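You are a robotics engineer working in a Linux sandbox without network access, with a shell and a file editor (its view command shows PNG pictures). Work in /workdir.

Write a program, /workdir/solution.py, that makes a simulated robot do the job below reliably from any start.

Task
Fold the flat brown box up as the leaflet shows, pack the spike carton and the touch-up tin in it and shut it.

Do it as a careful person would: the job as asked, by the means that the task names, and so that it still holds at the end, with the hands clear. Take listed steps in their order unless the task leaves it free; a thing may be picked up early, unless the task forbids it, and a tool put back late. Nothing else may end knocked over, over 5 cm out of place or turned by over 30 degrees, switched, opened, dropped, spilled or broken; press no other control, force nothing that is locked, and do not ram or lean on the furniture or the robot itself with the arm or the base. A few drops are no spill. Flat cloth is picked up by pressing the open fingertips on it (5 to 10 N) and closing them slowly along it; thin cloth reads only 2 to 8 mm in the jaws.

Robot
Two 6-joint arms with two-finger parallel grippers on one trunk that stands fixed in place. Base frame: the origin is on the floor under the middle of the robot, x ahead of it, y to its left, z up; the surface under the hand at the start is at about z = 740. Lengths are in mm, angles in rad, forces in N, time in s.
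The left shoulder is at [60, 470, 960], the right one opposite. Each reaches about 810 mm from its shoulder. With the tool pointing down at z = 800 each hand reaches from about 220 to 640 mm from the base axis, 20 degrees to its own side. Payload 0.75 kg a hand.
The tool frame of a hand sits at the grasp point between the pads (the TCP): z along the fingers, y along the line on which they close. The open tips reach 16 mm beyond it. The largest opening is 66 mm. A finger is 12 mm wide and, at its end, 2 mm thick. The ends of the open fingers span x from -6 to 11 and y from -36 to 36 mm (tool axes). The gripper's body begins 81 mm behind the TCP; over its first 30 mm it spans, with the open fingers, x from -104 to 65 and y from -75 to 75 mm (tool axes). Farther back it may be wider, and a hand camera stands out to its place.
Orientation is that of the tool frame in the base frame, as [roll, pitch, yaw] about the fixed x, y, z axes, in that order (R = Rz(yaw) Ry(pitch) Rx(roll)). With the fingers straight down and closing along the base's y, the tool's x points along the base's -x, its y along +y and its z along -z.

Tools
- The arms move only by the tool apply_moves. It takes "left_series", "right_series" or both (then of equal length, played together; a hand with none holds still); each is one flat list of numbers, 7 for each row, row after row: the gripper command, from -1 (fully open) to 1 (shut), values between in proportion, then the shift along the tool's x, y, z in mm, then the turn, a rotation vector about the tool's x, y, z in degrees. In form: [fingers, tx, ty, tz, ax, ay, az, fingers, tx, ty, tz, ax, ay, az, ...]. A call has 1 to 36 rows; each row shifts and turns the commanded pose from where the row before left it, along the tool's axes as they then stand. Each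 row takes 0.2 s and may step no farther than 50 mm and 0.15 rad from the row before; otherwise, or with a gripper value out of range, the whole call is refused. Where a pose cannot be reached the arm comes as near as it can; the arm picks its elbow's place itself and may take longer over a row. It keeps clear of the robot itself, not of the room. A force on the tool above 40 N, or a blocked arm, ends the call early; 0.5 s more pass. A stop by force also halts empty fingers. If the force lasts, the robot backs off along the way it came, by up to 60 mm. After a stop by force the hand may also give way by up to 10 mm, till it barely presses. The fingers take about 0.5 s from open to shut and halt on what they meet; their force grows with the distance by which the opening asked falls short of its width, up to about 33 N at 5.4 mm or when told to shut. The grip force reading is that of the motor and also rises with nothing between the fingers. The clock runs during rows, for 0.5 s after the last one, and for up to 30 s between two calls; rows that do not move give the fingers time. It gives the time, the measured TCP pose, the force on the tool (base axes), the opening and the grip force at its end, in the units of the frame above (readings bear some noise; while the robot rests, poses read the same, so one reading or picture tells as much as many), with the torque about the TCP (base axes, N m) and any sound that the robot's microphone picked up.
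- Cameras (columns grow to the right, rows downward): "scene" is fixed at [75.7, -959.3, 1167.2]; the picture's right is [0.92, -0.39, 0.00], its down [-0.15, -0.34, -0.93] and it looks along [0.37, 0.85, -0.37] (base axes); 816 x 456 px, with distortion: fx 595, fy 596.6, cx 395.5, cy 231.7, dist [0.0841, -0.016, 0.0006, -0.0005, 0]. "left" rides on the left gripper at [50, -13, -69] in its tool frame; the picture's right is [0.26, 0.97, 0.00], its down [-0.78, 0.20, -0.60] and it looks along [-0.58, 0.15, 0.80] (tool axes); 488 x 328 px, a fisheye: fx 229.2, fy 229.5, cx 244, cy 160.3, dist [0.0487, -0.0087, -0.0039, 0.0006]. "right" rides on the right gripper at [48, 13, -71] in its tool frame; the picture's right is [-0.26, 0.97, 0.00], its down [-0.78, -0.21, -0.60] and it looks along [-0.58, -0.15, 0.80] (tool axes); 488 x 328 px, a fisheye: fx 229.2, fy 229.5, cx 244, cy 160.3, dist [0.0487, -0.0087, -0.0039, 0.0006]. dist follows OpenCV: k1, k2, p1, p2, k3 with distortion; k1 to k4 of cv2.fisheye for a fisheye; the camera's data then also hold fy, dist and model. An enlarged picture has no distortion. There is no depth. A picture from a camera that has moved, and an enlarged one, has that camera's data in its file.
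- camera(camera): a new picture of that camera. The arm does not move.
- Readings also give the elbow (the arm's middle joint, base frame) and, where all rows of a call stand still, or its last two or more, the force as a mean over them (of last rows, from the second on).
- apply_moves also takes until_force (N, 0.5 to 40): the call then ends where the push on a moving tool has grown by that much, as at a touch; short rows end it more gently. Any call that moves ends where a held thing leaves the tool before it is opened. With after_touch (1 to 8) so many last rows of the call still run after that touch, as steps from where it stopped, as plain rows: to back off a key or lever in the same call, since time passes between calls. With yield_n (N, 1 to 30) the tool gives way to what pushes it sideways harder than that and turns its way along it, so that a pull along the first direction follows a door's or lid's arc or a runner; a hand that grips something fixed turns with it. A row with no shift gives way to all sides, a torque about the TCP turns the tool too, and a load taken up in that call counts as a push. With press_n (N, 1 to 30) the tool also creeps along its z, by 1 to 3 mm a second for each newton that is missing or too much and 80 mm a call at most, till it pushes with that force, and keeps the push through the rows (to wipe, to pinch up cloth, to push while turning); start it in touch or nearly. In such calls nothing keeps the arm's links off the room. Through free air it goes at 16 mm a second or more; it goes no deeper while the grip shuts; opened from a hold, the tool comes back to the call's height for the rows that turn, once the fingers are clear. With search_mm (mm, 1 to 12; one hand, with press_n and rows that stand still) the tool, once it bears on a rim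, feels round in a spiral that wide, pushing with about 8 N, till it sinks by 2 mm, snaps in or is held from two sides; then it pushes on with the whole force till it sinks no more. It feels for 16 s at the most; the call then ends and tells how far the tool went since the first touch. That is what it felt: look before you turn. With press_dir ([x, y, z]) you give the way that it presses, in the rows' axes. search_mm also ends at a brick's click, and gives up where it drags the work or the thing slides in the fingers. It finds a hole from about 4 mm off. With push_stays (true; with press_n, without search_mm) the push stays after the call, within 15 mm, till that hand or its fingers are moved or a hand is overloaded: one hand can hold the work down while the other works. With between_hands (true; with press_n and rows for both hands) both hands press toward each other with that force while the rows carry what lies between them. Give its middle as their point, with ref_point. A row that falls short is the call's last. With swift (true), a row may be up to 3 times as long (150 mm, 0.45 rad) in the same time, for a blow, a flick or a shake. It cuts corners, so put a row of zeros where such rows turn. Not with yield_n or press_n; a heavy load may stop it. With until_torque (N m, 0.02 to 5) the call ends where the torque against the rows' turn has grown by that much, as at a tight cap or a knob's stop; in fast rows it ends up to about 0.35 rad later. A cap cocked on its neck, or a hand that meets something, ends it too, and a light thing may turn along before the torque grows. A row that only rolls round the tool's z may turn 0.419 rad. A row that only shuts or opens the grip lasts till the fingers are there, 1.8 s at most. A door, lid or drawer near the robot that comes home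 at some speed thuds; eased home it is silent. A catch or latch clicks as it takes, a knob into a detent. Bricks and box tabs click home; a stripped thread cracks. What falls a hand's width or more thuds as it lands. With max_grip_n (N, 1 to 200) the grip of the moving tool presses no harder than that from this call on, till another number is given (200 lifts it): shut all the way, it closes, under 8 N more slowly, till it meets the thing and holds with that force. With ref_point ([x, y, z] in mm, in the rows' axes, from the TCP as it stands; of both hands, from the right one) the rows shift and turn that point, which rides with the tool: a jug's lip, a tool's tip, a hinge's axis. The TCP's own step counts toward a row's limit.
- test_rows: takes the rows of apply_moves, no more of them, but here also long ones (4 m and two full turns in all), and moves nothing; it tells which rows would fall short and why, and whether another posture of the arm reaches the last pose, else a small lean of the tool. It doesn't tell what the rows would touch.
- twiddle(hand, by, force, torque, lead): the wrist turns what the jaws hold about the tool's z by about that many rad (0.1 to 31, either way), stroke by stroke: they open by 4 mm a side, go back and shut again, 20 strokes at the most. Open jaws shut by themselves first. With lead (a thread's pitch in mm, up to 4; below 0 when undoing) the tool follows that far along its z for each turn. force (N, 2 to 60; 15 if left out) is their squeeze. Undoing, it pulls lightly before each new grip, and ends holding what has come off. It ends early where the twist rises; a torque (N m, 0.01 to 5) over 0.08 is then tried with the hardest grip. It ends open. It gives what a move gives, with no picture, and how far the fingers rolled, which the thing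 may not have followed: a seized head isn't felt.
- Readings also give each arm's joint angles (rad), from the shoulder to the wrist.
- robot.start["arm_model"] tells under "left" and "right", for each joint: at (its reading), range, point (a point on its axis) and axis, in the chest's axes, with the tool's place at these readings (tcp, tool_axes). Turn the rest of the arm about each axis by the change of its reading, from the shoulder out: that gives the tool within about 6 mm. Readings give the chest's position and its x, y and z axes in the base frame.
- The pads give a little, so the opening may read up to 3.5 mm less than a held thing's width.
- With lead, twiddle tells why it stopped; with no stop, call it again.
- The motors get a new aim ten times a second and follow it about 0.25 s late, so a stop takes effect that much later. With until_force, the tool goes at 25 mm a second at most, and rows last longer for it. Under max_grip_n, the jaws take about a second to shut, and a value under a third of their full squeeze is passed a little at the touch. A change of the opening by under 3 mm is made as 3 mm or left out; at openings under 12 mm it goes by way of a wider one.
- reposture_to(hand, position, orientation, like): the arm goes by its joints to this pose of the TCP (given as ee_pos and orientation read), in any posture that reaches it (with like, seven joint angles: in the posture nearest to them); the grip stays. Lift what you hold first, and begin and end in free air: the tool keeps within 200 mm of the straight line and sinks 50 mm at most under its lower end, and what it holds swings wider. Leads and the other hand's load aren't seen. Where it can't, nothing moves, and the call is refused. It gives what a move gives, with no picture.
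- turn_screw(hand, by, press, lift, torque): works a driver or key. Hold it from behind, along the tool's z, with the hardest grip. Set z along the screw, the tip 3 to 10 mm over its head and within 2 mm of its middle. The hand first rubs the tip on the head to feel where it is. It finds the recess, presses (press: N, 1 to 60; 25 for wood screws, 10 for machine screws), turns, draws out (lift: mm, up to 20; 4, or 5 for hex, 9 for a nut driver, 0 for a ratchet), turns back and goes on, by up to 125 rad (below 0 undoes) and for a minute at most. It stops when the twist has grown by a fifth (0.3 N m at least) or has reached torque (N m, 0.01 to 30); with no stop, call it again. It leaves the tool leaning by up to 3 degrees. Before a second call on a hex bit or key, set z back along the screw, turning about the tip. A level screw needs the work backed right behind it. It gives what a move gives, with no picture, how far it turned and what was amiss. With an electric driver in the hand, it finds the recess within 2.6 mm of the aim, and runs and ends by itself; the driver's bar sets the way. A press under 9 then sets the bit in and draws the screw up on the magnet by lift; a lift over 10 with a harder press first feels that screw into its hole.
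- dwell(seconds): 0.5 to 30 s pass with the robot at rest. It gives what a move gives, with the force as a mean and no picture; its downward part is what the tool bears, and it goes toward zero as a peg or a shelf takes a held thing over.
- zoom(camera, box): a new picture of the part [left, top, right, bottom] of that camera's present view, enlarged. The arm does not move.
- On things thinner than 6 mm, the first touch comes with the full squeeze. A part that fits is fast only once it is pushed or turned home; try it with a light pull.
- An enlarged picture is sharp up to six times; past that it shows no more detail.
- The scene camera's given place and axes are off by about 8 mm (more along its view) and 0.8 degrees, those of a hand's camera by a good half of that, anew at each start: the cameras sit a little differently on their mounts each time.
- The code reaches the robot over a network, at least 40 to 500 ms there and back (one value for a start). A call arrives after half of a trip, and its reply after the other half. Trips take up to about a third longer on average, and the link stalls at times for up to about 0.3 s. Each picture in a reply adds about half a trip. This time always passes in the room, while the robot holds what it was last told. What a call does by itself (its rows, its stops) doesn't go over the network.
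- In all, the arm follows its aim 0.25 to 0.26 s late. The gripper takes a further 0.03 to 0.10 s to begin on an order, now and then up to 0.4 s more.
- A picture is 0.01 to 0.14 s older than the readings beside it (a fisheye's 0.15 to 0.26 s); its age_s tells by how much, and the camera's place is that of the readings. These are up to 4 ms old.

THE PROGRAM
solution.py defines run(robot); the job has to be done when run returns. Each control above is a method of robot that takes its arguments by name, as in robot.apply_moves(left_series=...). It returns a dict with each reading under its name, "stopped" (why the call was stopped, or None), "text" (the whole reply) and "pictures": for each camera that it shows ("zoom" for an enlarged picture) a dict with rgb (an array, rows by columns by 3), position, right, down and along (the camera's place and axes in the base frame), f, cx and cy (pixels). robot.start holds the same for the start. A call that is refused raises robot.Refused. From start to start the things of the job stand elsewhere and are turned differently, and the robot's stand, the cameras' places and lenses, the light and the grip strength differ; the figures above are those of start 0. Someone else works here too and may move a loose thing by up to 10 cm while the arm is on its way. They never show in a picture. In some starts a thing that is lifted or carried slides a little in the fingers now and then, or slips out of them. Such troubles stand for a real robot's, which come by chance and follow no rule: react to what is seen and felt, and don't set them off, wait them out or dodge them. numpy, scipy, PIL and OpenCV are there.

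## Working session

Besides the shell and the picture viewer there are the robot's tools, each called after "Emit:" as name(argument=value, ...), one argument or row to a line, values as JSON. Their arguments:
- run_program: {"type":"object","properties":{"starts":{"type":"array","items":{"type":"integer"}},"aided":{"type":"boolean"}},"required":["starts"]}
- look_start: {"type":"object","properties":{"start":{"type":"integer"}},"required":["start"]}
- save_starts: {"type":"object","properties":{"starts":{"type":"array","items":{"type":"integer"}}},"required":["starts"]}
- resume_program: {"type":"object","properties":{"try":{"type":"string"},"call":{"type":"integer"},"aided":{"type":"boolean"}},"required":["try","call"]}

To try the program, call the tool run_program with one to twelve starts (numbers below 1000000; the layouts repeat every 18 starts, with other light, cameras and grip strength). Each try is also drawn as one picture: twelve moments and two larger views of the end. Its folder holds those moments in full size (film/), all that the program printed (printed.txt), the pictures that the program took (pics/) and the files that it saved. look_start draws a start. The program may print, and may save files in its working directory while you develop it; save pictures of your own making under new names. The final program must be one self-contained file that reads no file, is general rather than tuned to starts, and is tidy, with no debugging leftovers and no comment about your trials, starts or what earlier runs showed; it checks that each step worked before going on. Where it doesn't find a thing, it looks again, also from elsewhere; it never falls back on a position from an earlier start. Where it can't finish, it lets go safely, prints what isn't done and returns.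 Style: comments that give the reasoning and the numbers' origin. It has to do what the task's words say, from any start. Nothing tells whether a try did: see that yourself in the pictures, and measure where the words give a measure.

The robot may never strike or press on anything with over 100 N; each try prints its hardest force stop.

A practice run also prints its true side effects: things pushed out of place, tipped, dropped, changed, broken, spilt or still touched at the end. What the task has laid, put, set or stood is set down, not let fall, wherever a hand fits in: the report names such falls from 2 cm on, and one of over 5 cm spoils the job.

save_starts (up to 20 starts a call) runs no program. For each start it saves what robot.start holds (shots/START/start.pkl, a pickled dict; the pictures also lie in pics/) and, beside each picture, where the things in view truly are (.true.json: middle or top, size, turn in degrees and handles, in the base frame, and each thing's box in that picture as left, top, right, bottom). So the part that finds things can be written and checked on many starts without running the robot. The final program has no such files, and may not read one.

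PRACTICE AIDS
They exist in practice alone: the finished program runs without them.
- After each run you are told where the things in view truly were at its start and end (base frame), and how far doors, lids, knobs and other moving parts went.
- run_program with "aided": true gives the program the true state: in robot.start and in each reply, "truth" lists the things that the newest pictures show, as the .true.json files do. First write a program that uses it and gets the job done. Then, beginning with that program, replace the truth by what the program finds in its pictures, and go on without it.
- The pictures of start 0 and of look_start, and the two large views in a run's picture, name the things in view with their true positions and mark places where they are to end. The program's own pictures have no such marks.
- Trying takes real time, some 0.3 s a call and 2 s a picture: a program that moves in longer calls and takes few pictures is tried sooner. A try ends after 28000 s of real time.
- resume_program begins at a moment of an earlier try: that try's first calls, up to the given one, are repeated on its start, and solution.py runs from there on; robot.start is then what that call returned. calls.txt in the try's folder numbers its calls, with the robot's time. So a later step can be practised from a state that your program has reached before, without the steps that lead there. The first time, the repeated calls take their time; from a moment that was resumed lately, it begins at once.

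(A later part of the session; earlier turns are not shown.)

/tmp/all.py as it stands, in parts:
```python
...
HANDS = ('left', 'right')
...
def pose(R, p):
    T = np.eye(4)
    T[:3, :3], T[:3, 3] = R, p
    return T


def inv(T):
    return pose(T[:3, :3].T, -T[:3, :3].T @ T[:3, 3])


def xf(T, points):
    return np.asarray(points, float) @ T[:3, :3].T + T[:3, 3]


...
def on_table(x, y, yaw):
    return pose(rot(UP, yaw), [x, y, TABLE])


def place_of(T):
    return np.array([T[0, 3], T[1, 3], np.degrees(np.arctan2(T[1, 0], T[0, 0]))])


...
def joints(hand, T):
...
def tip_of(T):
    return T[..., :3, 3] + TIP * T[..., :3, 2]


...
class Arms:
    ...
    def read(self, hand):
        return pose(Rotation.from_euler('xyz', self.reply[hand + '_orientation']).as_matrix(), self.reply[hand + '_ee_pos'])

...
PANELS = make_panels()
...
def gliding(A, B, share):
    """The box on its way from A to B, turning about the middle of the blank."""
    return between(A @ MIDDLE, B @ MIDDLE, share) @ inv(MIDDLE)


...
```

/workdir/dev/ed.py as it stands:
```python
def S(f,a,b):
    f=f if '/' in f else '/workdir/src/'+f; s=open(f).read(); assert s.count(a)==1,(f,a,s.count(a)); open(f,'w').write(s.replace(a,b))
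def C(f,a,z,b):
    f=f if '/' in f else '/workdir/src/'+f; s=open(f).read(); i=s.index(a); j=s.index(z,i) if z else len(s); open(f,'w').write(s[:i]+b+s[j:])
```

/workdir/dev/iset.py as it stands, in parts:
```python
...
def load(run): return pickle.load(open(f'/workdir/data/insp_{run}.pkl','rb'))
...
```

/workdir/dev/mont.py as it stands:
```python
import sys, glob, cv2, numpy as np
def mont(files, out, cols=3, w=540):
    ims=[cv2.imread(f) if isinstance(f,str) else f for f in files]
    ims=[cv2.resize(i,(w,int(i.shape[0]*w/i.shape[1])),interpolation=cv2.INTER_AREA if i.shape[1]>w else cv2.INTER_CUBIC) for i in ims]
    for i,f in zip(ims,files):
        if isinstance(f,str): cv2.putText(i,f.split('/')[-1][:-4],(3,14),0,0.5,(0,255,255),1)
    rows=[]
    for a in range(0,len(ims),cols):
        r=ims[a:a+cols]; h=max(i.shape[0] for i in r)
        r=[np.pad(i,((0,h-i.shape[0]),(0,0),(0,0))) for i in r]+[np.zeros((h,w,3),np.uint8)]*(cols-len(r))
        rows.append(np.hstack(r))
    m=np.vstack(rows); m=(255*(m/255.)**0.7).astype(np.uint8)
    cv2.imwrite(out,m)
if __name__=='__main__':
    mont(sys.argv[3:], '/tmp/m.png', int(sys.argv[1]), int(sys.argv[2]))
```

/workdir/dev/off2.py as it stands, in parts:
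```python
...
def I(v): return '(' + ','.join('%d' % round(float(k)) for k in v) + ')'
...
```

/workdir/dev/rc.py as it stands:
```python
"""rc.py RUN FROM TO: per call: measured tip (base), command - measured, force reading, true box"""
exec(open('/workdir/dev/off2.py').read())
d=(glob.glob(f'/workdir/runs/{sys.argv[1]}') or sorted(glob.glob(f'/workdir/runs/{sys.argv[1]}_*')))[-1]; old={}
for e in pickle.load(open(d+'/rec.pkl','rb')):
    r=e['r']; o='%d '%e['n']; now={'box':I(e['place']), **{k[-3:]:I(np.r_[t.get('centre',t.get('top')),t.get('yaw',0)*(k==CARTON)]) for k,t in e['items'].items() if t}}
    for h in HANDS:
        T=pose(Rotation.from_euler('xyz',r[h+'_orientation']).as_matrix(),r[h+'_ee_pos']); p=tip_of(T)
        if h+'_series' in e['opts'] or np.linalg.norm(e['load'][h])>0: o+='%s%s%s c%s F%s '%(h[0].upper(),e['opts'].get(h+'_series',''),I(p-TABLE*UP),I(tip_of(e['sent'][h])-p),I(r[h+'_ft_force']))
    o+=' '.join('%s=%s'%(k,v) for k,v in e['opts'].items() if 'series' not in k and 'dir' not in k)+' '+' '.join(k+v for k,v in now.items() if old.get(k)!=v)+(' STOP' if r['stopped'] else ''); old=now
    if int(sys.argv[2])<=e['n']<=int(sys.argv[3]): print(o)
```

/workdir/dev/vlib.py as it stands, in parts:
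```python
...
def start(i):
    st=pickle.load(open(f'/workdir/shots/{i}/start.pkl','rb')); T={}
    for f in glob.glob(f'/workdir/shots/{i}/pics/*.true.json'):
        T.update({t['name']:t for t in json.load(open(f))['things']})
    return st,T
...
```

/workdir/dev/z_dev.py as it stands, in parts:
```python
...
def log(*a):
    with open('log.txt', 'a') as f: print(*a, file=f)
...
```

```bash
cd /workdir; python3 - <<'E'
exec(open('/workdir/dev/ed.py').read())
S('j_worker.py',"{name: angle * (abs(angle) > 2.5) for","{name: float(angle) if abs(angle) > 2.5 else 0.0 for")
E
awk '/==== far side/{exit} {print}' runs/084_start43/log.txt | grep -vE " (level|edge|push|set|over|pressed) " | cut -c1-190
```

```text
10 look survey 0.99/1229 err(3,-5,0) d(460,-122,137) [] | box(457,-117,137) ton(465,167,750,102,0) tin(336,133,750,0,0)
10 items (469,160,100) (340,126,0) | 
begin (460,-122,137) {'ton': '(469,160,100)', 'tin': '(340,126,0)'} | 

10 ==== near side  t=12 real=21
10 park spike carton 19.3 -53.9 | 
10 carry spike carton 24.0 L(240,-99,164)(0,0,-1) w66 f(-8,0,-1) (530,195,90) | 
14 item spike carton (471,161,102) | 
17 item spike carton None | ton(557,206,750,103,0)
17 trouble the spike carton is not where it was | 
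32 items (561,199,102) (340,126,0) | 
32 look survey 0.99/1235 err(4,-6,0) d(-1,0,0) [] | 
36 look all 0.99/578 err(2,-5,0) d(1,0,0) [] | 

36 ==== near side  t=59 real=63
36 park touch-up tin 18.9 -86.1 | 
36 carry touch-up tin 19.8 L(150,-102,161)(1,0,0) w66 f(11,0,-2) (235,135,0) | 
39 item touch-up tin (343,127,0) | 
41 item touch-up tin (342,129,0) | 
44 felt L(263,-102,0)(4,-1,0) w66 f(2,0,3) | 
46 grip L(263,-101,0)(4,0,-1) w52 f(-3,-1,0) | tin(336,136,751,0,0)
49 down L(343,-32,1)(2,0,0) w52 f(-1,-1,6) | tin(231,141,751,0,0)
52 item touch-up tin (236,135,0) | 
52 slide 2.1 (415,-50,-166) (55,-30) (0,270) | 
54 look left 1.00/81 err(1,-4,0) d(2,0,0) | 
58 trouble stopped in row 6 (right hand): the force on the tool passed its limit at 40 N (the readings are from after the stop); the commanded pose is now the measured one | box(457,-114,138
73 items (564,202,103) (233,137,0) | 
73 look survey 0.99/1113 err(2,-3,0) d(2,-3,1) [] | 
77 look all 0.98/584 err(2,-4,0) d(0,1,0) [] | 

77 ==== near side  t=135 real=133
77 slide 5.8 (415,-50,-166) (55,-170) (0,110) | 
79 look left 0.97/59 err(1,-3,0) d(1,0,0) | 
83 slid L(121,-164,4)(-13,-5,3) w0 f(-12,-1,15) R(-1,102,3)(4,5,0) w0 f(2,8,11) | box(451,-91,149)d(20,-13,11)
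84 slid L(179,-146,2)(-23,-21,6) w0 f(-18,-4,17) R(-8,80,4)(1,6,1) w0 f(2,11,10) | box(469,-78,150)d(-9,-20,1)
85 slid L(220,-119,2)(-28,-44,10) w0 f(-17,-13,21) R(-13,52,4)(-2,5,1) w0 f(3,10,12) | box(491,-61,150)d(-11,-26,0)
93 look first 0.16/640 err(-103,23,34) d(17,-19,-10) [] | box(496,-58,150)d(-3,-5,0)
93 look all 0.16/640 err(-103,23,34) d(17,-19,-10) [] | 
93 trouble the box is not where it was | 
108 items (565,201,103) (239,136,0) | 
108 look survey 0.99/1376 err(2,-3,0) d(-78,31,-44) [] | 
112 look all 0.99/620 err(1,-4,0) d(0,1,0) [] | 

112 ==== near side  t=206 real=212
112 slide 10.5 (415,-50,-166) (55,-170) (0,110) | 
114 look left 0.96/75 err(1,-4,0) d(1,0,0) | 
118 slid L(119,-156,0)(-6,-10,1) w0 f(-14,-1,10) R(6,113,5)(5,-2,0) w0 f(-5,-3,11) | box(484,-50,155)d(14,-1,5)
119 slid L(171,-130,0)(-16,-25,2) w0 f(-13,-7,14) R(6,113,5)(5,-2,0) w0 f(-4,-3,10) | 
120 slid L(217,-89,1)(-21,-35,3) w0 f(-10,-12,16) R(7,113,5)(4,1,0) w0 f(-1,3,9) | 
128 look first 0.15/639 err(-104,11,33) d(32,-19,-6) [] | 
128 look all 0.15/639 err(-104,11,33) d(32,-19,-6) [] | 
128 trouble the box is not where it was | 
143 items (561,200,103) (231,139,0) | 
143 look survey 0.99/1450 err(1,-5,0) d(-66,22,-39) [] | 
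147 look all 0.99/612 err(1,-5,0) d(0,0,0) [] | 

147 ==== near side  t=279 real=295
147 slide 13.9 (415,-50,-166) (55,-170) (0,110) | 
149 look left 1.00/76 err(1,-4,0) d(0,0,0) | 
153 slid L(109,-156,2)(-6,-7,1) w0 f(-13,1,11) R(-2,116,5)(1,0,0) w0 f(1,-7,9) | box(471,-47,162)d(13,3,7)
154 slid L(155,-135,0)(-15,-20,2) w0 f(-14,-4,13) R(-3,116,5)(1,1,0) w0 f(2,-3,8) | box(465,-46,165)d(6,1,3)
155 slid L(195,-103,0)(-21,-31,3) w0 f(-11,-9,16) R(-3,117,5)(2,2,0) w0 f(6,2,11) | 
163 look first 0.35/650 err(0,1,2) d(-53,14,-27) [] | box(469,-51,165)d(-5,4,0)
163 look all 0.93/628 err(0,-1,1) d(-52,15,-29) [] be-+4 | 
163 slide 17.1 (415,-50,-166) (55,-170) (0,110) | 
165 look left 0.96/120 err(0,-1,0) d(-1,0,0) be-+4 | 
169 slid L(94,-169,4)(-7,-11,0) w0 f(-13,0,10) R(5,109,6)(2,-3,0) w0 f(-3,-2,10) | box(461,-46,169)d(9,-3,4)
170 slid L(136,-153,1)(-9,-15,0) w0 f(-11,-1,9) R(6,109,6)(3,-3,0) w0 f(-4,-3,10) | box(455,-44,171)d(6,-1,2)
171 slid L(166,-135,2)(-17,-23,-1) w0 f(-10,-6,16) R(6,109,7)(3,-2,0) w0 f(-1,2,8) | 
179 look all 0.97/640 err(1,-3,1) d(-39,7,-22) [] | 
179 slide 18.9 (415,-50,-166) (0,-170) (0,110) | 
181 look left 0.90/68 err(1,-3,1) d(0,0,0) | 
185 slid L(34,-172,4)(-4,-5,0) w0 f(-13,2,8) R(2,112,5)(1,-1,0) w0 f(-1,-5,13) | box(449,-44,174)d(6,1,3)
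186 slid L(65,-168,4)(-8,-8,0) w0 f(-12,1,10) R(1,113,5)(2,0,0) w0 f(2,-1,10) | box(443,-44,177)d(6,1,3)
187 slid L(98,-159,4)(-8,-10,0) w0 f(-10,0,10) R(0,114,5)(1,2,0) w0 f(2,0,9) | box(436,-45,-179)d(7,1,4)
195 look all 0.98/646 err(1,-4,1) d(-19,4,-11) [] | box(434,-46,-178)d(2,1,1)
195 plan m=11 right along(86,0) side-12 flip1 | 
197 look right 1.00/98 err(1,-3,1) d(0,0,0) | 
200 hold L(-13,-3,4)(0,-3,0) w0 f(3,-3,25) | 
204 trouble stopped in row 12 (left hand): the force on the tool passed its limit at 40 N (the readings are from after the stop); the commanded pose is now the measured one | box(442,-44,-17
219 items (558,203,102) (232,137,0) | 
219 look survey 0.99/1203 err(2,-3,0) d(-9,-2,1) [S+=0 fe+=0 be+=0] | 
223 look all 0.98/638 err(1,-4,0) d(1,0,0) [S+=2 fe+=-2 be+=2] | 

223 ==== near side  t=430 real=467
223 slide 19.8 (415,-50,-166) (0,-170) (0,110) | 
225 look left 0.91/115 err(1,-3,0) d(0,0,0) | 
229 slid L(17,-176,4)(-4,-3,0) w0 f(-9,3,10) R(8,114,6)(2,0,0) w0 f(-10,-3,10) | box(436,-42,-176)d(6,-2,1)
230 slid L(32,-177,4)(-9,-5,0) w0 f(-12,3,10) R(11,114,6)(3,0,0) w0 f(-8,-2,11) | box(430,-42,-174)d(6,0,2)
231 slid L(51,-177,4)(-10,-7,0) w0 f(-10,2,10) R(13,113,5)(3,-1,0) w0 f(-7,-2,11) | box(424,-42,-172)d(6,-1,2)
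239 look all 0.99/641 err(1,-3,0) d(-7,-2,-6) [] | box(420,-43,-172)d(4,0,0)
239 slide 19.8 (415,-50,-166) (0,-170) (0,110) | 
241 look left 0.92/141 err(1,-2,0) d(0,-1,0) | 
245 slid L(5,-172,4)(-5,-1,0) w0 f(-10,5,10) R(3,112,6)(1,-1,0) w0 f(-2,-5,11) | box(420,-43,-171)d(0,0,1)
246 slid L(10,-172,4)(-7,-2,0) w0 f(-11,6,9) R(3,113,6)(3,-1,0) w0 f(0,-4,10) | 
247 slid L(16,-171,4)(-8,-3,0) w0 f(-10,4,11) R(2,113,6)(4,-1,0) w0 f(5,-1,9) | box(417,-44,-170)d(3,1,1)
255 look all 0.99/645 err(0,-3,0) d(0,-1,-2) [] | box(415,-46,-168)d(2,2,2)
255 plan m=14 right along(86,-36) side0 flip1 | 
257 look right 1.00/100 err(0,-3,0) d(0,0,0) | 
260 hold L(-14,-43,4)(0,-7,0) w0 f(1,3,28) | box(414,-42,-168)d(0,-4,0)
264 lifted R(67,-31,60)(-20,7,16) w66 f(9,-2,7) | S+=72 box(417,-41,-168)d(-3,0,0)
281 look all 0.99/651 err(0,-3,0) d(-3,-4,0) [S+=95 fe+=-42 be+=-41] | S+=94 fe+=-41 be+=-41
```

```bash
cd /workdir; cat > dev/slides.py <<'E'
exec(open('/workdir/dev/off2.py').read())
import re
def corners(spot):
    for name,p in PANELS.items():
        o=np.float32(p[3])
        if cv2.pointPolygonTest(o,(float(spot[0]),float(spot[1])),False)>=0:
            (x0,y0),(x1,y1)=o.min(0),o.max(0); u,v=(spot[0]-x0)/(x1-x0),(spot[1]-y0)/(y1-y0)
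            return np.array([(x0,y0),(x1,y0),(x0,y1),(x1,y1)]),np.array([(1-u)*(1-v),u*(1-v),(1-u)*v,u*v])
def need(spots,B,to):
    D=inv(gliding(B,to,.45))@gliding(B,to,.55); F=np.zeros(2); M=0; a,b=np.array(spots,float)
    for s in spots:
        c,w=corners(s); v=xf(D,np.c_[c,np.zeros(4)])[:,:2]-c; f=w[:,None]*v/np.linalg.norm(v,axis=1,keepdims=True); F+=f.sum(0); r=c-a; M+=(r[:,0]*f[:,1]-r[:,1]*f[:,0]).sum()
    L=np.linalg.norm(b-a); e=(b-a)/L; n=np.array([-e[1],e[0]]); pb=M/L; pa=F@n-pb; t=np.linspace(-1,2,61)*(F@e)
    return np.maximum(np.hypot(pa,t),np.hypot(pb,F@e-t)).min()
out=[]
for f in sorted(sum((glob.glob(f'/workdir/runs/{r}_*/log.txt') for r in sys.argv[1:]),[])):
    rec=pickle.load(open(f[:-7]+'rec.pkl','rb')); L=open(f).read().split('\n'); step=''
    for i,l in enumerate(L):
        m=re.match(r'\d+ ==== (.*?)  t=',l)
        if m: step=m[1]
        m=re.match(r'(\d+) slide [-\d.]+ (\(.*?\)) (\(.*?\)) (\(.*?\))',l)
        if not m: continue
        ns=[int(k.split()[0]) for k in L[i+1:i+6] if ' slid ' in k]
        if len(ns)<3: continue
        e0=[e for e in rec if e['n']<ns[0]][-1]; e1=[e for e in rec if e['n']<=ns[2]+3][-1]
        B=e0['frame']; to=on_table(*eval(m[2])); spots=[eval(m[3]),eval(m[4])]
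        got=inv(on_table(*e0['place']))@on_table(*e1['place']); want=inv(B)@to; P=np.c_[spots,[0,0]]
        miss=np.linalg.norm(xf(got,P)-xf(want,P),axis=1); way=np.linalg.norm(xf(want,P)-P,axis=1)
        out.append((need(spots,B,to),f.split('/')[-2],step,spots,I(way),I(miss),miss.max()/way.max(),round(place_of(want)[2])))
out.sort(key=lambda o:o[0])
for o in out: print('%.2f %-12s %-9s %-24s way%-10s miss%-10s %.2f turn %d'%(o[0],o[1],o[2],str(o[3]).replace(' ',''),*o[4:]))
E
python3 dev/slides.py 083 084 | awk '{ if ($(NF-2)>0.2 || $1>1.1) print; else n++ } END {print n, "others fine"}'; python3 dev/rc.py 084_start43 54 58
```

```text
1.00 083_start15  back wall [(0,-30),(0,270)]        way(12,12)    miss(0,3)      0.27 turn 0
1.01 083_start11  back wall [(0,270),(0,-30)]        way(11,11)    miss(4,2)      0.33 turn 0
1.01 083_start9   back wall [(0,-30),(0,270)]        way(13,13)    miss(2,3)      0.24 turn -1
1.03 084_start49  near side [(55,-170),(0,110)]      way(182,97)   miss(136,3)    0.75 turn 34
1.03 083_start17  near side [(55,-170),(0,110)]      way(183,145)  miss(125,7)    0.68 turn 25
1.03 083_start21  back wall [(0,-30),(0,270)]        way(10,10)    miss(3,4)      0.35 turn 1
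1.17 084_start40  far side  [(0,170),(0,-110)]       way(40,105)   miss(8,7)      0.07 turn -18
1.18 084_start40  near side [(0,170),(0,-110)]       way(64,58)    miss(28,7)     0.45 turn -25
1.19 083_start7   near side [(55,-110),(0,170)]      way(165,118)  miss(17,12)    0.10 turn 57
1.19 084_start50  near side [(0,-170),(0,110)]       way(64,36)    miss(21,4)     0.32 turn 19
1.20 083_start15  near side [(55,-110),(0,170)]      way(182,105)  miss(16,9)     0.09 turn 57
1.26 084_start43  near side [(55,-170),(0,110)]      way(217,71)   miss(213,1)    0.98 turn 56
1.31 084_start43  near side [(0,-170),(0,110)]       way(23,6)     miss(6,2)      0.24 turn 6
1.33 084_start50  near side [(0,-170),(0,110)]       way(20,4)     miss(6,4)      0.32 turn 5
1.33 084_start44  far side  [(0,170),(0,-110)]       way(28,107)   miss(8,13)     0.12 turn -17
1.34 084_start43  near side [(55,-170),(0,110)]      way(186,5)    miss(142,5)    0.76 turn 39
1.34 084_start49  near side [(55,-170),(0,110)]      way(139,3)    miss(104,2)    0.75 turn 28
1.34 084_start43  near side [(55,-170),(0,110)]      way(214,0)    miss(186,5)    0.87 turn 44
1.34 084_start43  near side [(55,-170),(0,110)]      way(141,2)    miss(109,5)    0.77 turn 29
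1.34 084_start49  near side [(0,-170),(0,110)]       way(40,6)     miss(19,3)     0.48 turn 10
1.34 084_start43  near side [(0,-170),(0,110)]       way(59,7)     miss(22,6)     0.37 turn 11
1.36 084_start49  near side [(0,-170),(0,110)]       way(103,6)    miss(40,5)     0.39 turn 20
1.36 083_start17  near side [(0,-170),(0,110)]       way(123,6)    miss(74,2)     0.60 turn 26
1.36 084_start43  near side [(0,-170),(0,110)]       way(107,3)    miss(54,2)     0.51 turn 22
1.36 083_start17  near side [(0,-170),(0,110)]       way(76,3)     miss(39,4)     0.51 turn 16
65 others fine
55 L7(439,-53,15) c(-2,1,-8) F(0,0,2) R7(268,-315,15) c(-2,-4,-3) F(1,1,3)  
56 L6(436,-56,8) c(-2,4,-6) F(-7,10,7) R6(266,-319,8) c(-3,-2,3) F(1,1,3) press_n=3 box(458,-120,136)
57 L7(436,-57,8) c(-7,3,-22) F(-4,7,13) R7(264,-320,6) c(-7,-3,-5) F(2,0,5) press_n=8 
58 L8(427,-49,10) c(-43,15,-26) F(-5,7,2) R8(271,-320,7) c(48,-22,-10) F(2,0,-1) press_n=8 box(457,-114,138) STOP
```

```bash
cd /workdir; python3 - <<'E'
exec(open('/workdir/dev/off2.py').read())
R=pickle.load(open('runs/084_start43/rec.pkl','rb'))
for e in R:
    if 55<=e['n']<=58:
        print(e['n'],e['opts'])
        for h in HANDS:
            T=pose(Rotation.from_euler('xyz',e['r'][h+'_orientation']).as_matrix(),e['r'][h+'_ee_pos'])
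            print('  ',h,'z',I(100*T[:3,2]),'y',I(100*T[:3,1]),'q',I(joints(h,T)),'tip',I(tip_of(T)),'goal',I(tip_of(e['goal'][h])),'sent',I(tip_of(e['sent'][h])),'F',I(e['r'][h+'_ft_force']),'load',I(e['load'][h]))
print([e['r']['text'][:300] for e in R if e['n']==58])
E
awk '/==== far side/{exit} {print}' runs/084_start49/log.txt | grep -vE " (item|felt|grip|down|look survey) " | cut -c1-170 | sed -n '4,70p'
```

```text
55 {'left_series': 7, 'right_series': 7}
   left z (18,-34,-92) y (80,59,-6) q (-53,21,43,-5,46,3) tip (439,-53,755) goal (439,-56,758) sent (437,-52,747) F (0,0,2) load (0,0,0)
   right z (-23,2,-97) y (-53,83,15) q (30,60,121,12,41,-13) tip (268,-315,755) goal (270,-318,756) sent (265,-320,752) F (1,1,3) load (0,0,0)
56 {'left_series': 6, 'right_series': 6, 'press_n': 3, 'press_dir': [0.10862958984931431, -0.03578650460408199, 0.9934379388252653]}
   left z (17,-34,-93) y (80,59,-7) q (-53,19,42,-5,46,2) tip (436,-56,748) goal (439,-56,758) sent (434,-52,742) F (-7,10,7) load (0,-1,-3)
   right z (-24,2,-97) y (-54,83,15) q (30,59,121,12,40,-14) tip (266,-319,748) goal (270,-318,756) sent (263,-320,751) F (1,1,3) load (-1,0,-3)
57 {'left_series': 7, 'right_series': 7, 'press_n': 8, 'press_dir': [0.10862958984931455, -0.03578650460408197, 0.9934379388252653]}
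   left z (17,-34,-93) y (80,59,-7) q (-53,19,42,-5,46,3) tip (436,-57,748) goal (440,-58,749) sent (429,-53,726) F (-4,7,13) load (1,-2,-8)
   right z (-24,2,-97) y (-54,83,15) q (30,59,122,12,39,-14) tip (264,-320,746) goal (268,-319,748) sent (258,-323,741) F (2,0,5) load (-2,-1,-8)
58 {'left_series': 8, 'right_series': 8, 'press_n': 8, 'press_dir': [0.10862958984931473, -0.03578650460408179, 0.9934379388252653]}
   left z (19,-36,-91) y (80,60,-7) q (-54,24,50,-5,40,2) tip (427,-49,750) goal (406,-35,748) sent (384,-34,724) F (-5,7,2) load (-2,-2,-8)
   right z (-27,1,-96) y (-56,81,17) q (29,58,119,12,42,-17) tip (271,-320,747) goal (326,-338,745) sent (319,-342,737) F (2,0,-1) load (0,-1,-8)
['t: 105.0\nleft_ee_pos: [424.3, -43.0, 765.0]\nleft_orientation: [-3.07, 0.414, 2.246]\nleft_ft_force: [-4.8, 6.6, 2.2]\nleft_torque: [-0.14, -0.12, 0.03]\nleft_gripper_width: 0.0\nleft_grip_force: 20.9\nleft_joint angles: [0.935, 0.965, 0.0, 1.072, 0.089, 0.691, -0.033]\nleft_elbow: [226.0, 243.8, 1082.1]\nr']
10 ==== near side  t=9 real=16
10 park spike carton 15.5 -76.1 | 
10 carry spike carton 22.5 L(256,-304,158)(2,-5,-10) w66 f(-6,3,-1) (570,145,0) | 
27 park touch-up tin 3.3 -110.8 | 
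27 carry touch-up tin 17.6 L(55,-390,73)(0,1,-5) w60 f(-1,0,-4) (595,65,120) | 
35 trouble the touch-up tin is not where it was | 
50 items (572,142,-2) (309,123,0) | 
54 look all 0.99/568 err(8,2,1) d(3,-2,0) [] | 

54 ==== near side  t=78 real=77
54 park touch-up tin 6.2 -58.2 | 
54 carry touch-up tin 19.2 R(75,56,157)(2,0,-3) w66 f(5,4,0) (275,-490,150) | 
74 slide 20.0 (479,-146,163) (0,140) | 
76 look right 0.93/80 err(7,1,0) d(0,1,0) | 
80 slid R(20,117,5)(0,3,0) w0 f(-4,1,7) | box(492,-219,161)d(13,-23,-1)
81 slid R(40,92,5)(2,6,0) w0 f(-1,5,10) | box(482,-189,160)d(19,-25,-1)
82 slid R(60,63,5)(3,6,0) w0 f(2,6,8) | box(474,-158,159)d(18,-26,-1)
90 look all 0.99/655 err(6,1,1) d(-3,3,-2) [] | box(475,-152,159)d(1,-6,0)
90 slide 8.1 (415,-50,-166) (55,-170) (0,110) | 
92 look left 0.90/90 err(5,1,1) d(0,0,0) | 
96 slid L(111,-188,3)(-7,-1,2) w0 f(-8,4,13) R(6,99,5)(-6,12,3) w0 f(2,11,16) | box(465,-132,165)d(17,-15,6)
97 slid L(156,-198,1)(-23,-7,6) w0 f(-17,6,15) R(18,66,5)(-6,11,2) w0 f(2,10,15) | box(465,-98,165)d(9,-33,0)
98 slid L(198,-202,2)(-35,-14,9) w0 f(-23,3,18) R(28,34,5)(-8,11,3) w0 f(0,11,13) | box(467,-65,165)d(7,-32,0)
106 look all 0.99/668 err(5,0,1) d(-51,12,-29) [] | box(462,-49,165)d(9,-14,0) ton(572,152,750,-8,0)
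106 slide 17.1 (415,-50,-166) (55,-170) (0,110) | 
108 look left 0.91/131 err(5,1,1) d(0,0,0) | 
112 slid L(95,-167,3)(-7,-8,0) w0 f(-13,1,12) R(2,113,5)(1,-1,0) w0 f(-1,-8,11) | box(454,-47,169)d(8,0,4) ton(572,155,750,-10,0)
113 slid L(131,-154,0)(-14,-16,1) w0 f(-12,1,6) R(0,114,5)(1,0,0) w0 f(1,-7,12) | box(448,-48,172)d(6,2,3)
114 slid L(162,-136,0)(-21,-25,1) w0 f(-13,-8,14) R(0,114,5)(2,1,0) w0 f(1,-3,9) | 
122 look all 0.99/646 err(4,0,1) d(-37,8,-21) [] | 
122 plan m=9 right along(86,36) side-12 flip1 | 
124 look right 1.00/97 err(5,1,1) d(0,0,0) | 
127 hold L(-7,15,3)(2,-6,-1) w0 f(4,-1,27) | box(448,-46,172)d(0,-2,0)
128 level 2.1 | 
129 edge R(110,37,11)(3,8,0) w66 f(12,10,7) | 
130 trouble stopped in row 5 (left hand): the force on the tool passed its limit at 40 N (the readings are from after the stop); the commanded pose is now the measured on
145 items (575,158,-13) None | 
149 look all 0.99/651 err(4,2,1) d(0,0,0) [S+=2 fe+=0 be+=2] | 

149 ==== near side  t=229 real=249
149 park spike carton 9.5 -3.6 | 
149 carry spike carton 10.7 L(59,-160,158)(3,0,-2) w66 f(7,-5,0) (620,145,0) | 
170 slide 19.4 (415,-50,-166) (0,-170) (0,110) | 
172 look left 0.91/81 err(4,2,1) d(0,0,0) | 
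176 slid L(30,-173,3)(-6,-5,0) w0 f(-12,3,11) R(10,110,5)(2,-1,0) w0 f(-5,-5,11) | box(446,-45,175)d(9,0,2)
177 slid L(61,-170,3)(-10,-9,0) w0 f(-11,2,11) R(13,111,6)(4,-1,0) w0 f(-6,-6,9) | box(436,-45,179)d(10,1,4)
178 slid L(92,-163,3)(-11,-12,0) w0 f(-12,0,11) R(15,113,6)(4,0,0) w0 f(-5,-4,11) | box(428,-46,-178)d(8,1,3)
186 look all 0.99/656 err(4,1,0) d(-12,2,-9) [] | box(423,-49,-176)d(5,3,2)
186 slide 19.8 (415,-50,-166) (0,-170) (0,110) | 
188 look left 0.94/140 err(4,1,0) d(0,-1,0) | 
192 slid L(11,-174,3)(-4,-2,0) w0 f(-9,6,8) R(2,110,6)(2,-1,0) w0 f(4,0,9) | box(421,-49,-175)d(2,0,1)
193 slid L(19,-175,3)(-9,-4,0) w0 f(-10,4,10) R(1,110,6)(4,-1,0) w0 f(7,3,11) | box(419,-49,-174)d(2,0,1)
194 slid L(29,-175,3)(-13,-6,0) w0 f(-10,3,12) R(1,110,6)(5,-1,0) w0 f(9,3,12) | box(418,-49,-173)d(1,0,1)
202 look all 0.99/652 err(3,1,1) d(-6,1,-4) [] | box(417,-50,-171)d(1,1,2)
202 plan m=13 right along(86,0) side0 flip1 | 
204 look right 1.00/115 err(4,1,1) d(-1,0,0) | 
207 hold L(-7,-17,3)(1,-2,0) w0 f(3,-4,23) | 
208 level 0.6 | 
209 edge R(107,5,8)(0,7,0) w66 f(11,5,5) | 
210 push R(96,8,8)(-8,10,1) w66 f(20,5,2) | box(427,-48,-168)d(-10,0,3)
211 lifted R(71,9,54)(-16,11,11) w66 f(10,0,5) | S+=60
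214 set R(119,0,13)(2,2,0) w66 f(3,4,2) | S+=28
216 over R(44,2,37)(-4,4,2) w25 f(1,-2,7) | S+=127
217 pressed R(43,4,29)(-2,6,1) w24 f(5,0,13) | S+=138 fe+=-7 be+=-7
218 pressed R(40,4,25)(-3,6,1) w24 f(7,0,19) | S+=148 fe+=-33 be+=-33
228 look all 0.99/711 err(4,2,1) d(-10,-1,3) [S+=88 fe+=-14 be+=-15] | S+=87 fe+=-14 be+=-14
```

```bash
cd /workdir; awk '/==== far side/{on=1} on{print}' runs/084_start49/log.txt | awk '/==== front bent/{f=1} {if(f||/====|look all/) print}' | awk '/==== front wall/{n++} n<3' | cut -c1-170
```

```text
228 ==== far side  t=356 real=390
244 look all 0.99/697 err(4,2,1) d(-1,-1,2) [] | box(354,-105,-175)d(5,5,0)
270 look all 0.99/768 err(5,2,1) d(-2,0,0) [S-=94 fe-=-43 be-=-44] | S-=95 fe-=-43 be-=-43
270 ==== back ear+  t=434 real=485
287 look all 0.99/735 err(5,2,1) d(0,1,0) [S+=88 be+=82] | be+=82
287 ==== back ear-  t=473 real=524
304 look all 0.98/737 err(6,1,1) d(3,1,-2) [S-=88 be-=83] | be-=80 box(353,-105,-177)d(1,-3,1)
304 ==== front ear+  t=506 real=559
321 look all 0.99/727 err(6,1,0) d(0,1,0) [S+=89 fe+=82] | S+=87 fe+=81
321 ==== front ear-  t=546 real=600
337 look all 0.99/611 err(4,2,1) d(2,11,0) [] | box(366,-11,179)d(-4,-8,-1)
354 look all 1.00/581 err(4,1,1) d(0,-3,1) [S-=90 fe-=78] | fe-=80 box(366,-8,180)d(2,-1,1)
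354 ==== front bent  t=605 real=665
354 plan m=35 left along(-58,-82) side0 flip1 | 
356 look left 1.00/80 err(5,1,1) d(0,0,0) | 
359 grip R(-84,-29,31)(1,1,-4) w2 f(7,6,2) | box(366,-7,179)d(0,-1,-1)
360 raised L(-60,-169,23)(0,0,0) w66 f(1,-2,3) R(-84,-27,57)(1,-2,-2) w2 f(-8,-7,-4) | BW=-4 L=2 S-=88 T=6 box(368,-6,179)d(-2,-2,0)
361 under L(-59,-142,23)(1,0,0) w66 f(4,-2,2) | 
363 down L(-60,-143,23)(0,0,-1) w66 f(3,-3,2) R(-87,-23,31)(-2,7,0) w2 f(7,7,15) | FW=8 WT=5 IW=4 BW=0 L=0 S-=89 T=0 box(368,-12,179)d(0,6,0)
364 . L(-60,-136,38)(0,1,2) w66 f(0,-3,-4) | FW=13 WT=8 IW=7
365 . L(-60,-128,54)(0,1,2) w66 f(-1,-1,-5) | FW=22
366 . L(-60,-118,68)(0,-1,1) w66 f(-1,-3,-6) | FW=31 fe-=82
367 . L(-60,-104,81)(0,1,2) w66 f(-1,-1,-6) | FW=46 IW=6 S+=85 fe-=85
368 held L(-60,-103,82)(0,2,3) w66 f(-1,0,-6) R(-87,-23,32)(-2,7,0) w2 f(3,4,15) | FW=47 WT=6
375 look all 0.98/586 err(4,1,1) d(-3,3,0) [FW=23 WT=2 IW=0] | FW=21 WT=1 IW=1 fe-=81 box(369,-11,180)d(-1,-1,1)

375 ==== front wall  t=640 real=705
375 plan m=14 left along(0,-82) side20 flip1 | 
377 look left 0.91/96 err(4,1,1) d(0,0,0) | 
380 hold R(3,25,5)(3,6,0) w0 f(3,4,24) | 
382 . L(-3,-131,23)(5,6,1) w66 f(4,-4,2) | 
383 . L(-2,-116,31)(6,5,-1) w66 f(3,-4,0) | FW=31 S-=88
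384 . L(-2,-97,45)(5,5,1) w66 f(7,-5,2) | FW=42 WT=5 IW=4 fe-=83
385 . L(0,-84,58)(6,3,-3) w60 f(7,-6,-1) | FW=58 IW=2 S+=83 S-=85 fe+=84 fe-=85
386 . L(1,-76,76)(6,3,-4) w51 f(-1,-1,-6) | FW=75 WT=2 fe+=87 fe-=88
387 . L(2,-62,86)(6,3,-1) w45 f(6,-8,0) | FW=88 fe+=89 fe-=89
388 . L(2,-52,85)(6,3,-2) w45 f(5,-12,2) | FW=91 WT=12 IW=8 fe+=96 fe-=101
389 . L(2,-44,82)(6,3,-2) w46 f(6,-14,3) | WT=29 IW=11 fe+=104 fe-=114
390 . L(2,-34,78)(7,4,0) w45 f(5,-11,4) | WT=51
391 . L(3,-31,67)(7,2,-4) w44 f(7,-8,11) | IW=44 fe+=98 fe-=103
392 . L(1,-28,58)(5,2,-5) w44 f(2,-3,9) | IW=64 fe+=95 fe-=96
393 . L(2,-38,57)(7,3,-5) w44 f(-6,13,2) | FW=87 WT=52 IW=72 S+=85 fe+=89 fe-=89
394 . L(3,-43,60)(8,7,-3) w43 f(-5,13,4) | 
396 back L(-5,-151,51)(2,1,0) w50 f(4,-3,2) | FW=51 WT=27 IW=39 fe+=83 fe-=83
397 . L(-3,-87,51)(4,5,1) w50 f(3,-6,4) | FW=84 WT=36 IW=47 fe+=89 fe-=89
398 . L(-3,-77,51)(4,4,0) w50 f(4,-4,4) | FW=91 fe+=93 fe-=92
399 . L(-3,-67,51)(5,5,1) w50 f(4,-4,3) | fe-=90
400 . L(1,-64,42)(7,2,-3) w50 f(5,-4,3) | FW=86 WT=45 IW=62 fe+=89
401 . L(1,-62,35)(6,2,-3) w50 f(5,-4,3) | WT=49 IW=68
402 . L(1,-64,28)(4,1,-2) w42 f(5,-4,5) | FW=90 WT=51 IW=81 fe+=92
403 . L(2,-65,15)(4,2,-3) w36 f(5,-5,4) | IW=96 fe+=89
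404 . L(4,-67,5)(6,1,-4) w32 f(7,-5,2) | WT=47 IW=104
405 . L(4,-70,4)(6,2,-4) w26 f(-5,8,0) | IW=112 S+=87
406 pinch L(5,-79,4)(7,5,-7) w8 f(-5,10,-12) | WT=58 IW=121 S-=88
407 eased L(5,-79,4)(7,4,-8) w8 f(-9,15,-10) | 
408 drag L(5,-79,4)(7,4,0) w8 f(8,-3,14) | WT=60 IW=120
409 drag L(5,-79,3)(7,4,0) w8 f(4,2,19) | 
411 open L(1,-82,4)(3,2,0) w40 f(3,0,1) | WT=52 IW=112
419 look all 0.95/572 err(5,2,1) d(-3,-19,0) [FW=51 WT=96 IW=10 fe+=84 fe-=88] WT+62 IW-59 | FW=51 WT=34 IW=69 fe+=85 fe-=86 box(372,7,-180)d(-3,-18,0)

419 ==== front wall  t=715 real=798
419 plan m=14 left along(0,-82) side20 flip1 | 
421 look left 0.94/63 err(5,2,1) d(0,0,0) WT+62 IW-59 | 
424 hold R(2,23,6)(2,4,0) w0 f(3,4,26) | 
425 back L(-9,-152,51)(-1,0,-1) w50 f(4,-2,3) | 
426 . L(-5,-87,51)(2,5,0) w50 f(3,-3,3) | FW=61 WT=35 IW=72
427 . L(-6,-75,51)(2,5,1) w50 f(4,-5,2) | FW=71 IW=69 fe+=87 fe-=88
428 . L(-6,-68,50)(1,3,0) w50 f(4,-6,4) | FW=81
429 . L(-5,-66,41)(1,0,-4) w50 f(5,-3,4) | FW=78 WT=37 IW=78
430 . L(-3,-63,35)(2,1,-4) w50 f(5,-6,4) | FW=80 IW=86 fe+=89
431 . L(-3,-65,24)(0,0,-5) w43 f(5,-5,3) | FW=86 WT=43 IW=95 S+=89
432 . L(-1,-65,15)(2,1,-4) w36 f(6,-5,2) | WT=46 IW=102 fe-=89
433 . L(0,-67,5)(2,2,-4) w32 f(6,-6,2) | FW=87 IW=105
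434 . L(0,-68,5)(2,4,-4) w28 f(-7,9,1) | WT=36 IW=116
435 pinch L(5,-73,5)(7,11,-7) w26 f(-9,17,-12) | FW=89 WT=27 IW=127 box(368,11,-180)d(4,-4,0)
436 eased L(5,-73,5)(7,10,-7) w27 f(-9,17,-11) | 
437 drag L(5,-73,4)(7,10,0) w26 f(6,1,15) | 
438 drag L(5,-73,4)(7,10,0) w26 f(2,7,19) | 
440 open L(5,-73,5)(6,10,1) w41 f(2,0,0) | FW=87 WT=37 IW=108 S-=89
448 look all 0.99/556 err(5,2,1) d(-8,-18,1) [FW=50 WT=5 IW=99 fe+=85 fe-=89] WT-28 IW+23 | FW=51 WT=33 IW=76 S+=87 fe+=85 fe-=87 box(380,25,-179)d(-12,-14,1)
```

```bash
cd /workdir; python3 - <<'E'
import glob,pickle,re,numpy as np
for d in sorted(glob.glob('runs/08[234]_*')):
    L=open(d+'/log.txt').read(); m=re.search(r'\n(\d+) ==== front wall',L)
    if not m: continue
    n0=int(m[1]); R={e['n']:e for e in pickle.load(open(d+'/rec.pkl','rb'))}
    ns=[int(k) for k in re.findall(r'\n(\d+) \. ',L[m.start():])][:13]
    sides=[int(k) for k in re.findall(r'S[-+]=(\d+)',''.join(l.split('|')[1] for l in L[:m.start()].split('\n') if ' look ' in l and '|' in l))][:2]
    e=lambda k:R[ns[k]]; a=lambda k:e(k)['angles']
    h='left' if abs(e(0)['place'][2])>90 else 'right'
    F=lambda k:np.linalg.norm(e(k)['r'][h+'_ft_force'])
    print(d[5:].ljust(12),h[0],sides,' '.join('%d/%d'%(a(k)['top'],a(k)['inner']) for k in range(7,13)),'| S',' '.join('%d,%d'%(a(k)['side+'],a(k)['side-']) for k in (5,8,9,10,12)),'| fe %d,%d'%(a(8)['front ear+'],a(8)['front ear-']),'F %.0f %.0f'%(F(9),F(10)))
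E
```

```text
082_start19  r [94, 95] 28/10 48/10 74/13 90/13 95/10 94/8 | S 85,84 84,83 86,86 89,89 90,90 | fe 108,104 F 7 9
082_start26  r [92, 95] 30/10 50/10 79/10 92/10 95/8 95/7 | S 87,83 87,84 88,87 89,89 90,90 | fe 97,95 F 8 7
082_start28  r [94, 94] 35/10 55/10 83/10 95/10 96/10 95/6 | S 87,83 87,84 88,88 90,90 90,90 | fe 100,96 F 7 8
082_start31  l [94, 95] 31/10 51/10 83/10 97/10 97/10 96/6 | S 85,87 85,87 88,88 90,90 90,90 | fe 93,91 F 7 10
082_start34  r [93, 95] 30/10 50/10 76/11 91/10 96/9 95/6 | S 86,83 86,84 87,87 89,89 90,90 | fe 97,95 F 7 9
083_start11  r [94, 95] 35/10 56/9 84/9 97/12 97/11 96/7 | S 89,83 89,84 89,88 90,90 90,90 | fe 98,95 F 8 10
083_start12  l [93, 95] 29/10 51/9 63/24 63/28 81/27 84/24 | S 83,85 83,84 84,84 85,85 89,89 | fe 106,109 F 18 28
083_start15  l [94, 95] 28/10 48/10 77/13 89/15 95/11 94/9 | S 83,85 83,84 86,86 89,89 90,90 | fe 104,108 F 10 11
083_start16  r [94, 95] 30/11 47/10 74/10 89/10 94/8 95/7 | S 86,83 86,84 87,86 89,89 90,90 | fe 96,94 F 8 9
083_start17  l [94, 95] 28/10 48/10 77/11 91/10 95/9 95/7 | S 85,87 85,86 87,88 89,89 90,90 | fe 93,91 F 6 8
083_start18  l [93, 95] 29/10 53/9 87/10 97/12 97/13 96/7 | S 84,86 84,86 88,88 90,90 90,90 | fe 94,96 F 8 11
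083_start2   r [93, 95] 33/10 54/9 84/12 97/11 97/14 97/12 | S 86,83 85,82 88,88 90,90 90,90 | fe 107,99 F 9 11
083_start21  l [93, 95] 29/10 48/10 79/12 95/13 97/11 95/6 | S 84,85 84,85 87,87 90,90 90,90 | fe 101,104 F 8 10
083_start6   r [93, 94] 28/10 49/10 76/10 91/10 95/8 95/7 | S 87,83 87,84 88,87 89,89 90,90 | fe 97,95 F 7 9
083_start9   l [94, 95] 29/10 50/10 84/10 96/10 97/10 95/6 | S 84,86 84,85 88,88 90,90 90,90 | fe 99,103 F 9 11
084_start36  l [93, 95] 28/10 48/9 76/10 83/15 95/10 94/9 | S 83,86 83,85 87,87 88,88 90,90 | fe 97,105 F 8 15
084_start37  r [94, 94] 33/10 51/10 77/12 92/11 96/9 95/6 | S 85,83 84,83 86,86 89,89 90,90 | fe 108,103 F 7 9
084_start38  r [94, 95] 30/11 50/10 79/10 93/10 94/8 95/7 | S 87,83 87,84 88,87 89,89 90,90 | fe 94,94 F 5 7
084_start40  r [93, 95] 31/11 49/10 75/11 91/10 94/9 95/7 | S 86,84 86,84 87,86 89,89 90,90 | fe 94,93 F 8 7
084_start41  l [93, 95] 29/10 52/9 74/18 91/17 96/16 94/12 | S 84,85 84,84 86,86 89,89 90,90 | fe 104,106 F 9 8
084_start43  l [94, 95] 29/10 50/10 79/14 95/13 97/13 96/9 | S 83,85 83,84 87,87 90,90 90,90 | fe 104,108 F 8 10
084_start44  r [93, 94] 28/10 49/10 79/10 91/10 95/8 96/7 | S 86,84 86,84 87,87 89,89 90,90 | fe 96,94 F 8 7
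084_start46  r [94, 94] 30/10 50/9 77/11 93/11 96/8 95/6 | S 85,84 85,83 87,87 89,89 90,90 | fe 104,100 F 8 10
084_start49  l [87, 95] 29/10 50/10 49/43 49/63 52/72 51/71 | S 82,85 82,84 82,84 84,84 85,85 | fe 103,114 F 15 9
084_start50  l [93, 94] 28/10 48/10 80/11 95/11 97/10 95/6 | S 84,85 84,84 87,87 90,90 90,90 | fe 105,107 F 8 9
```

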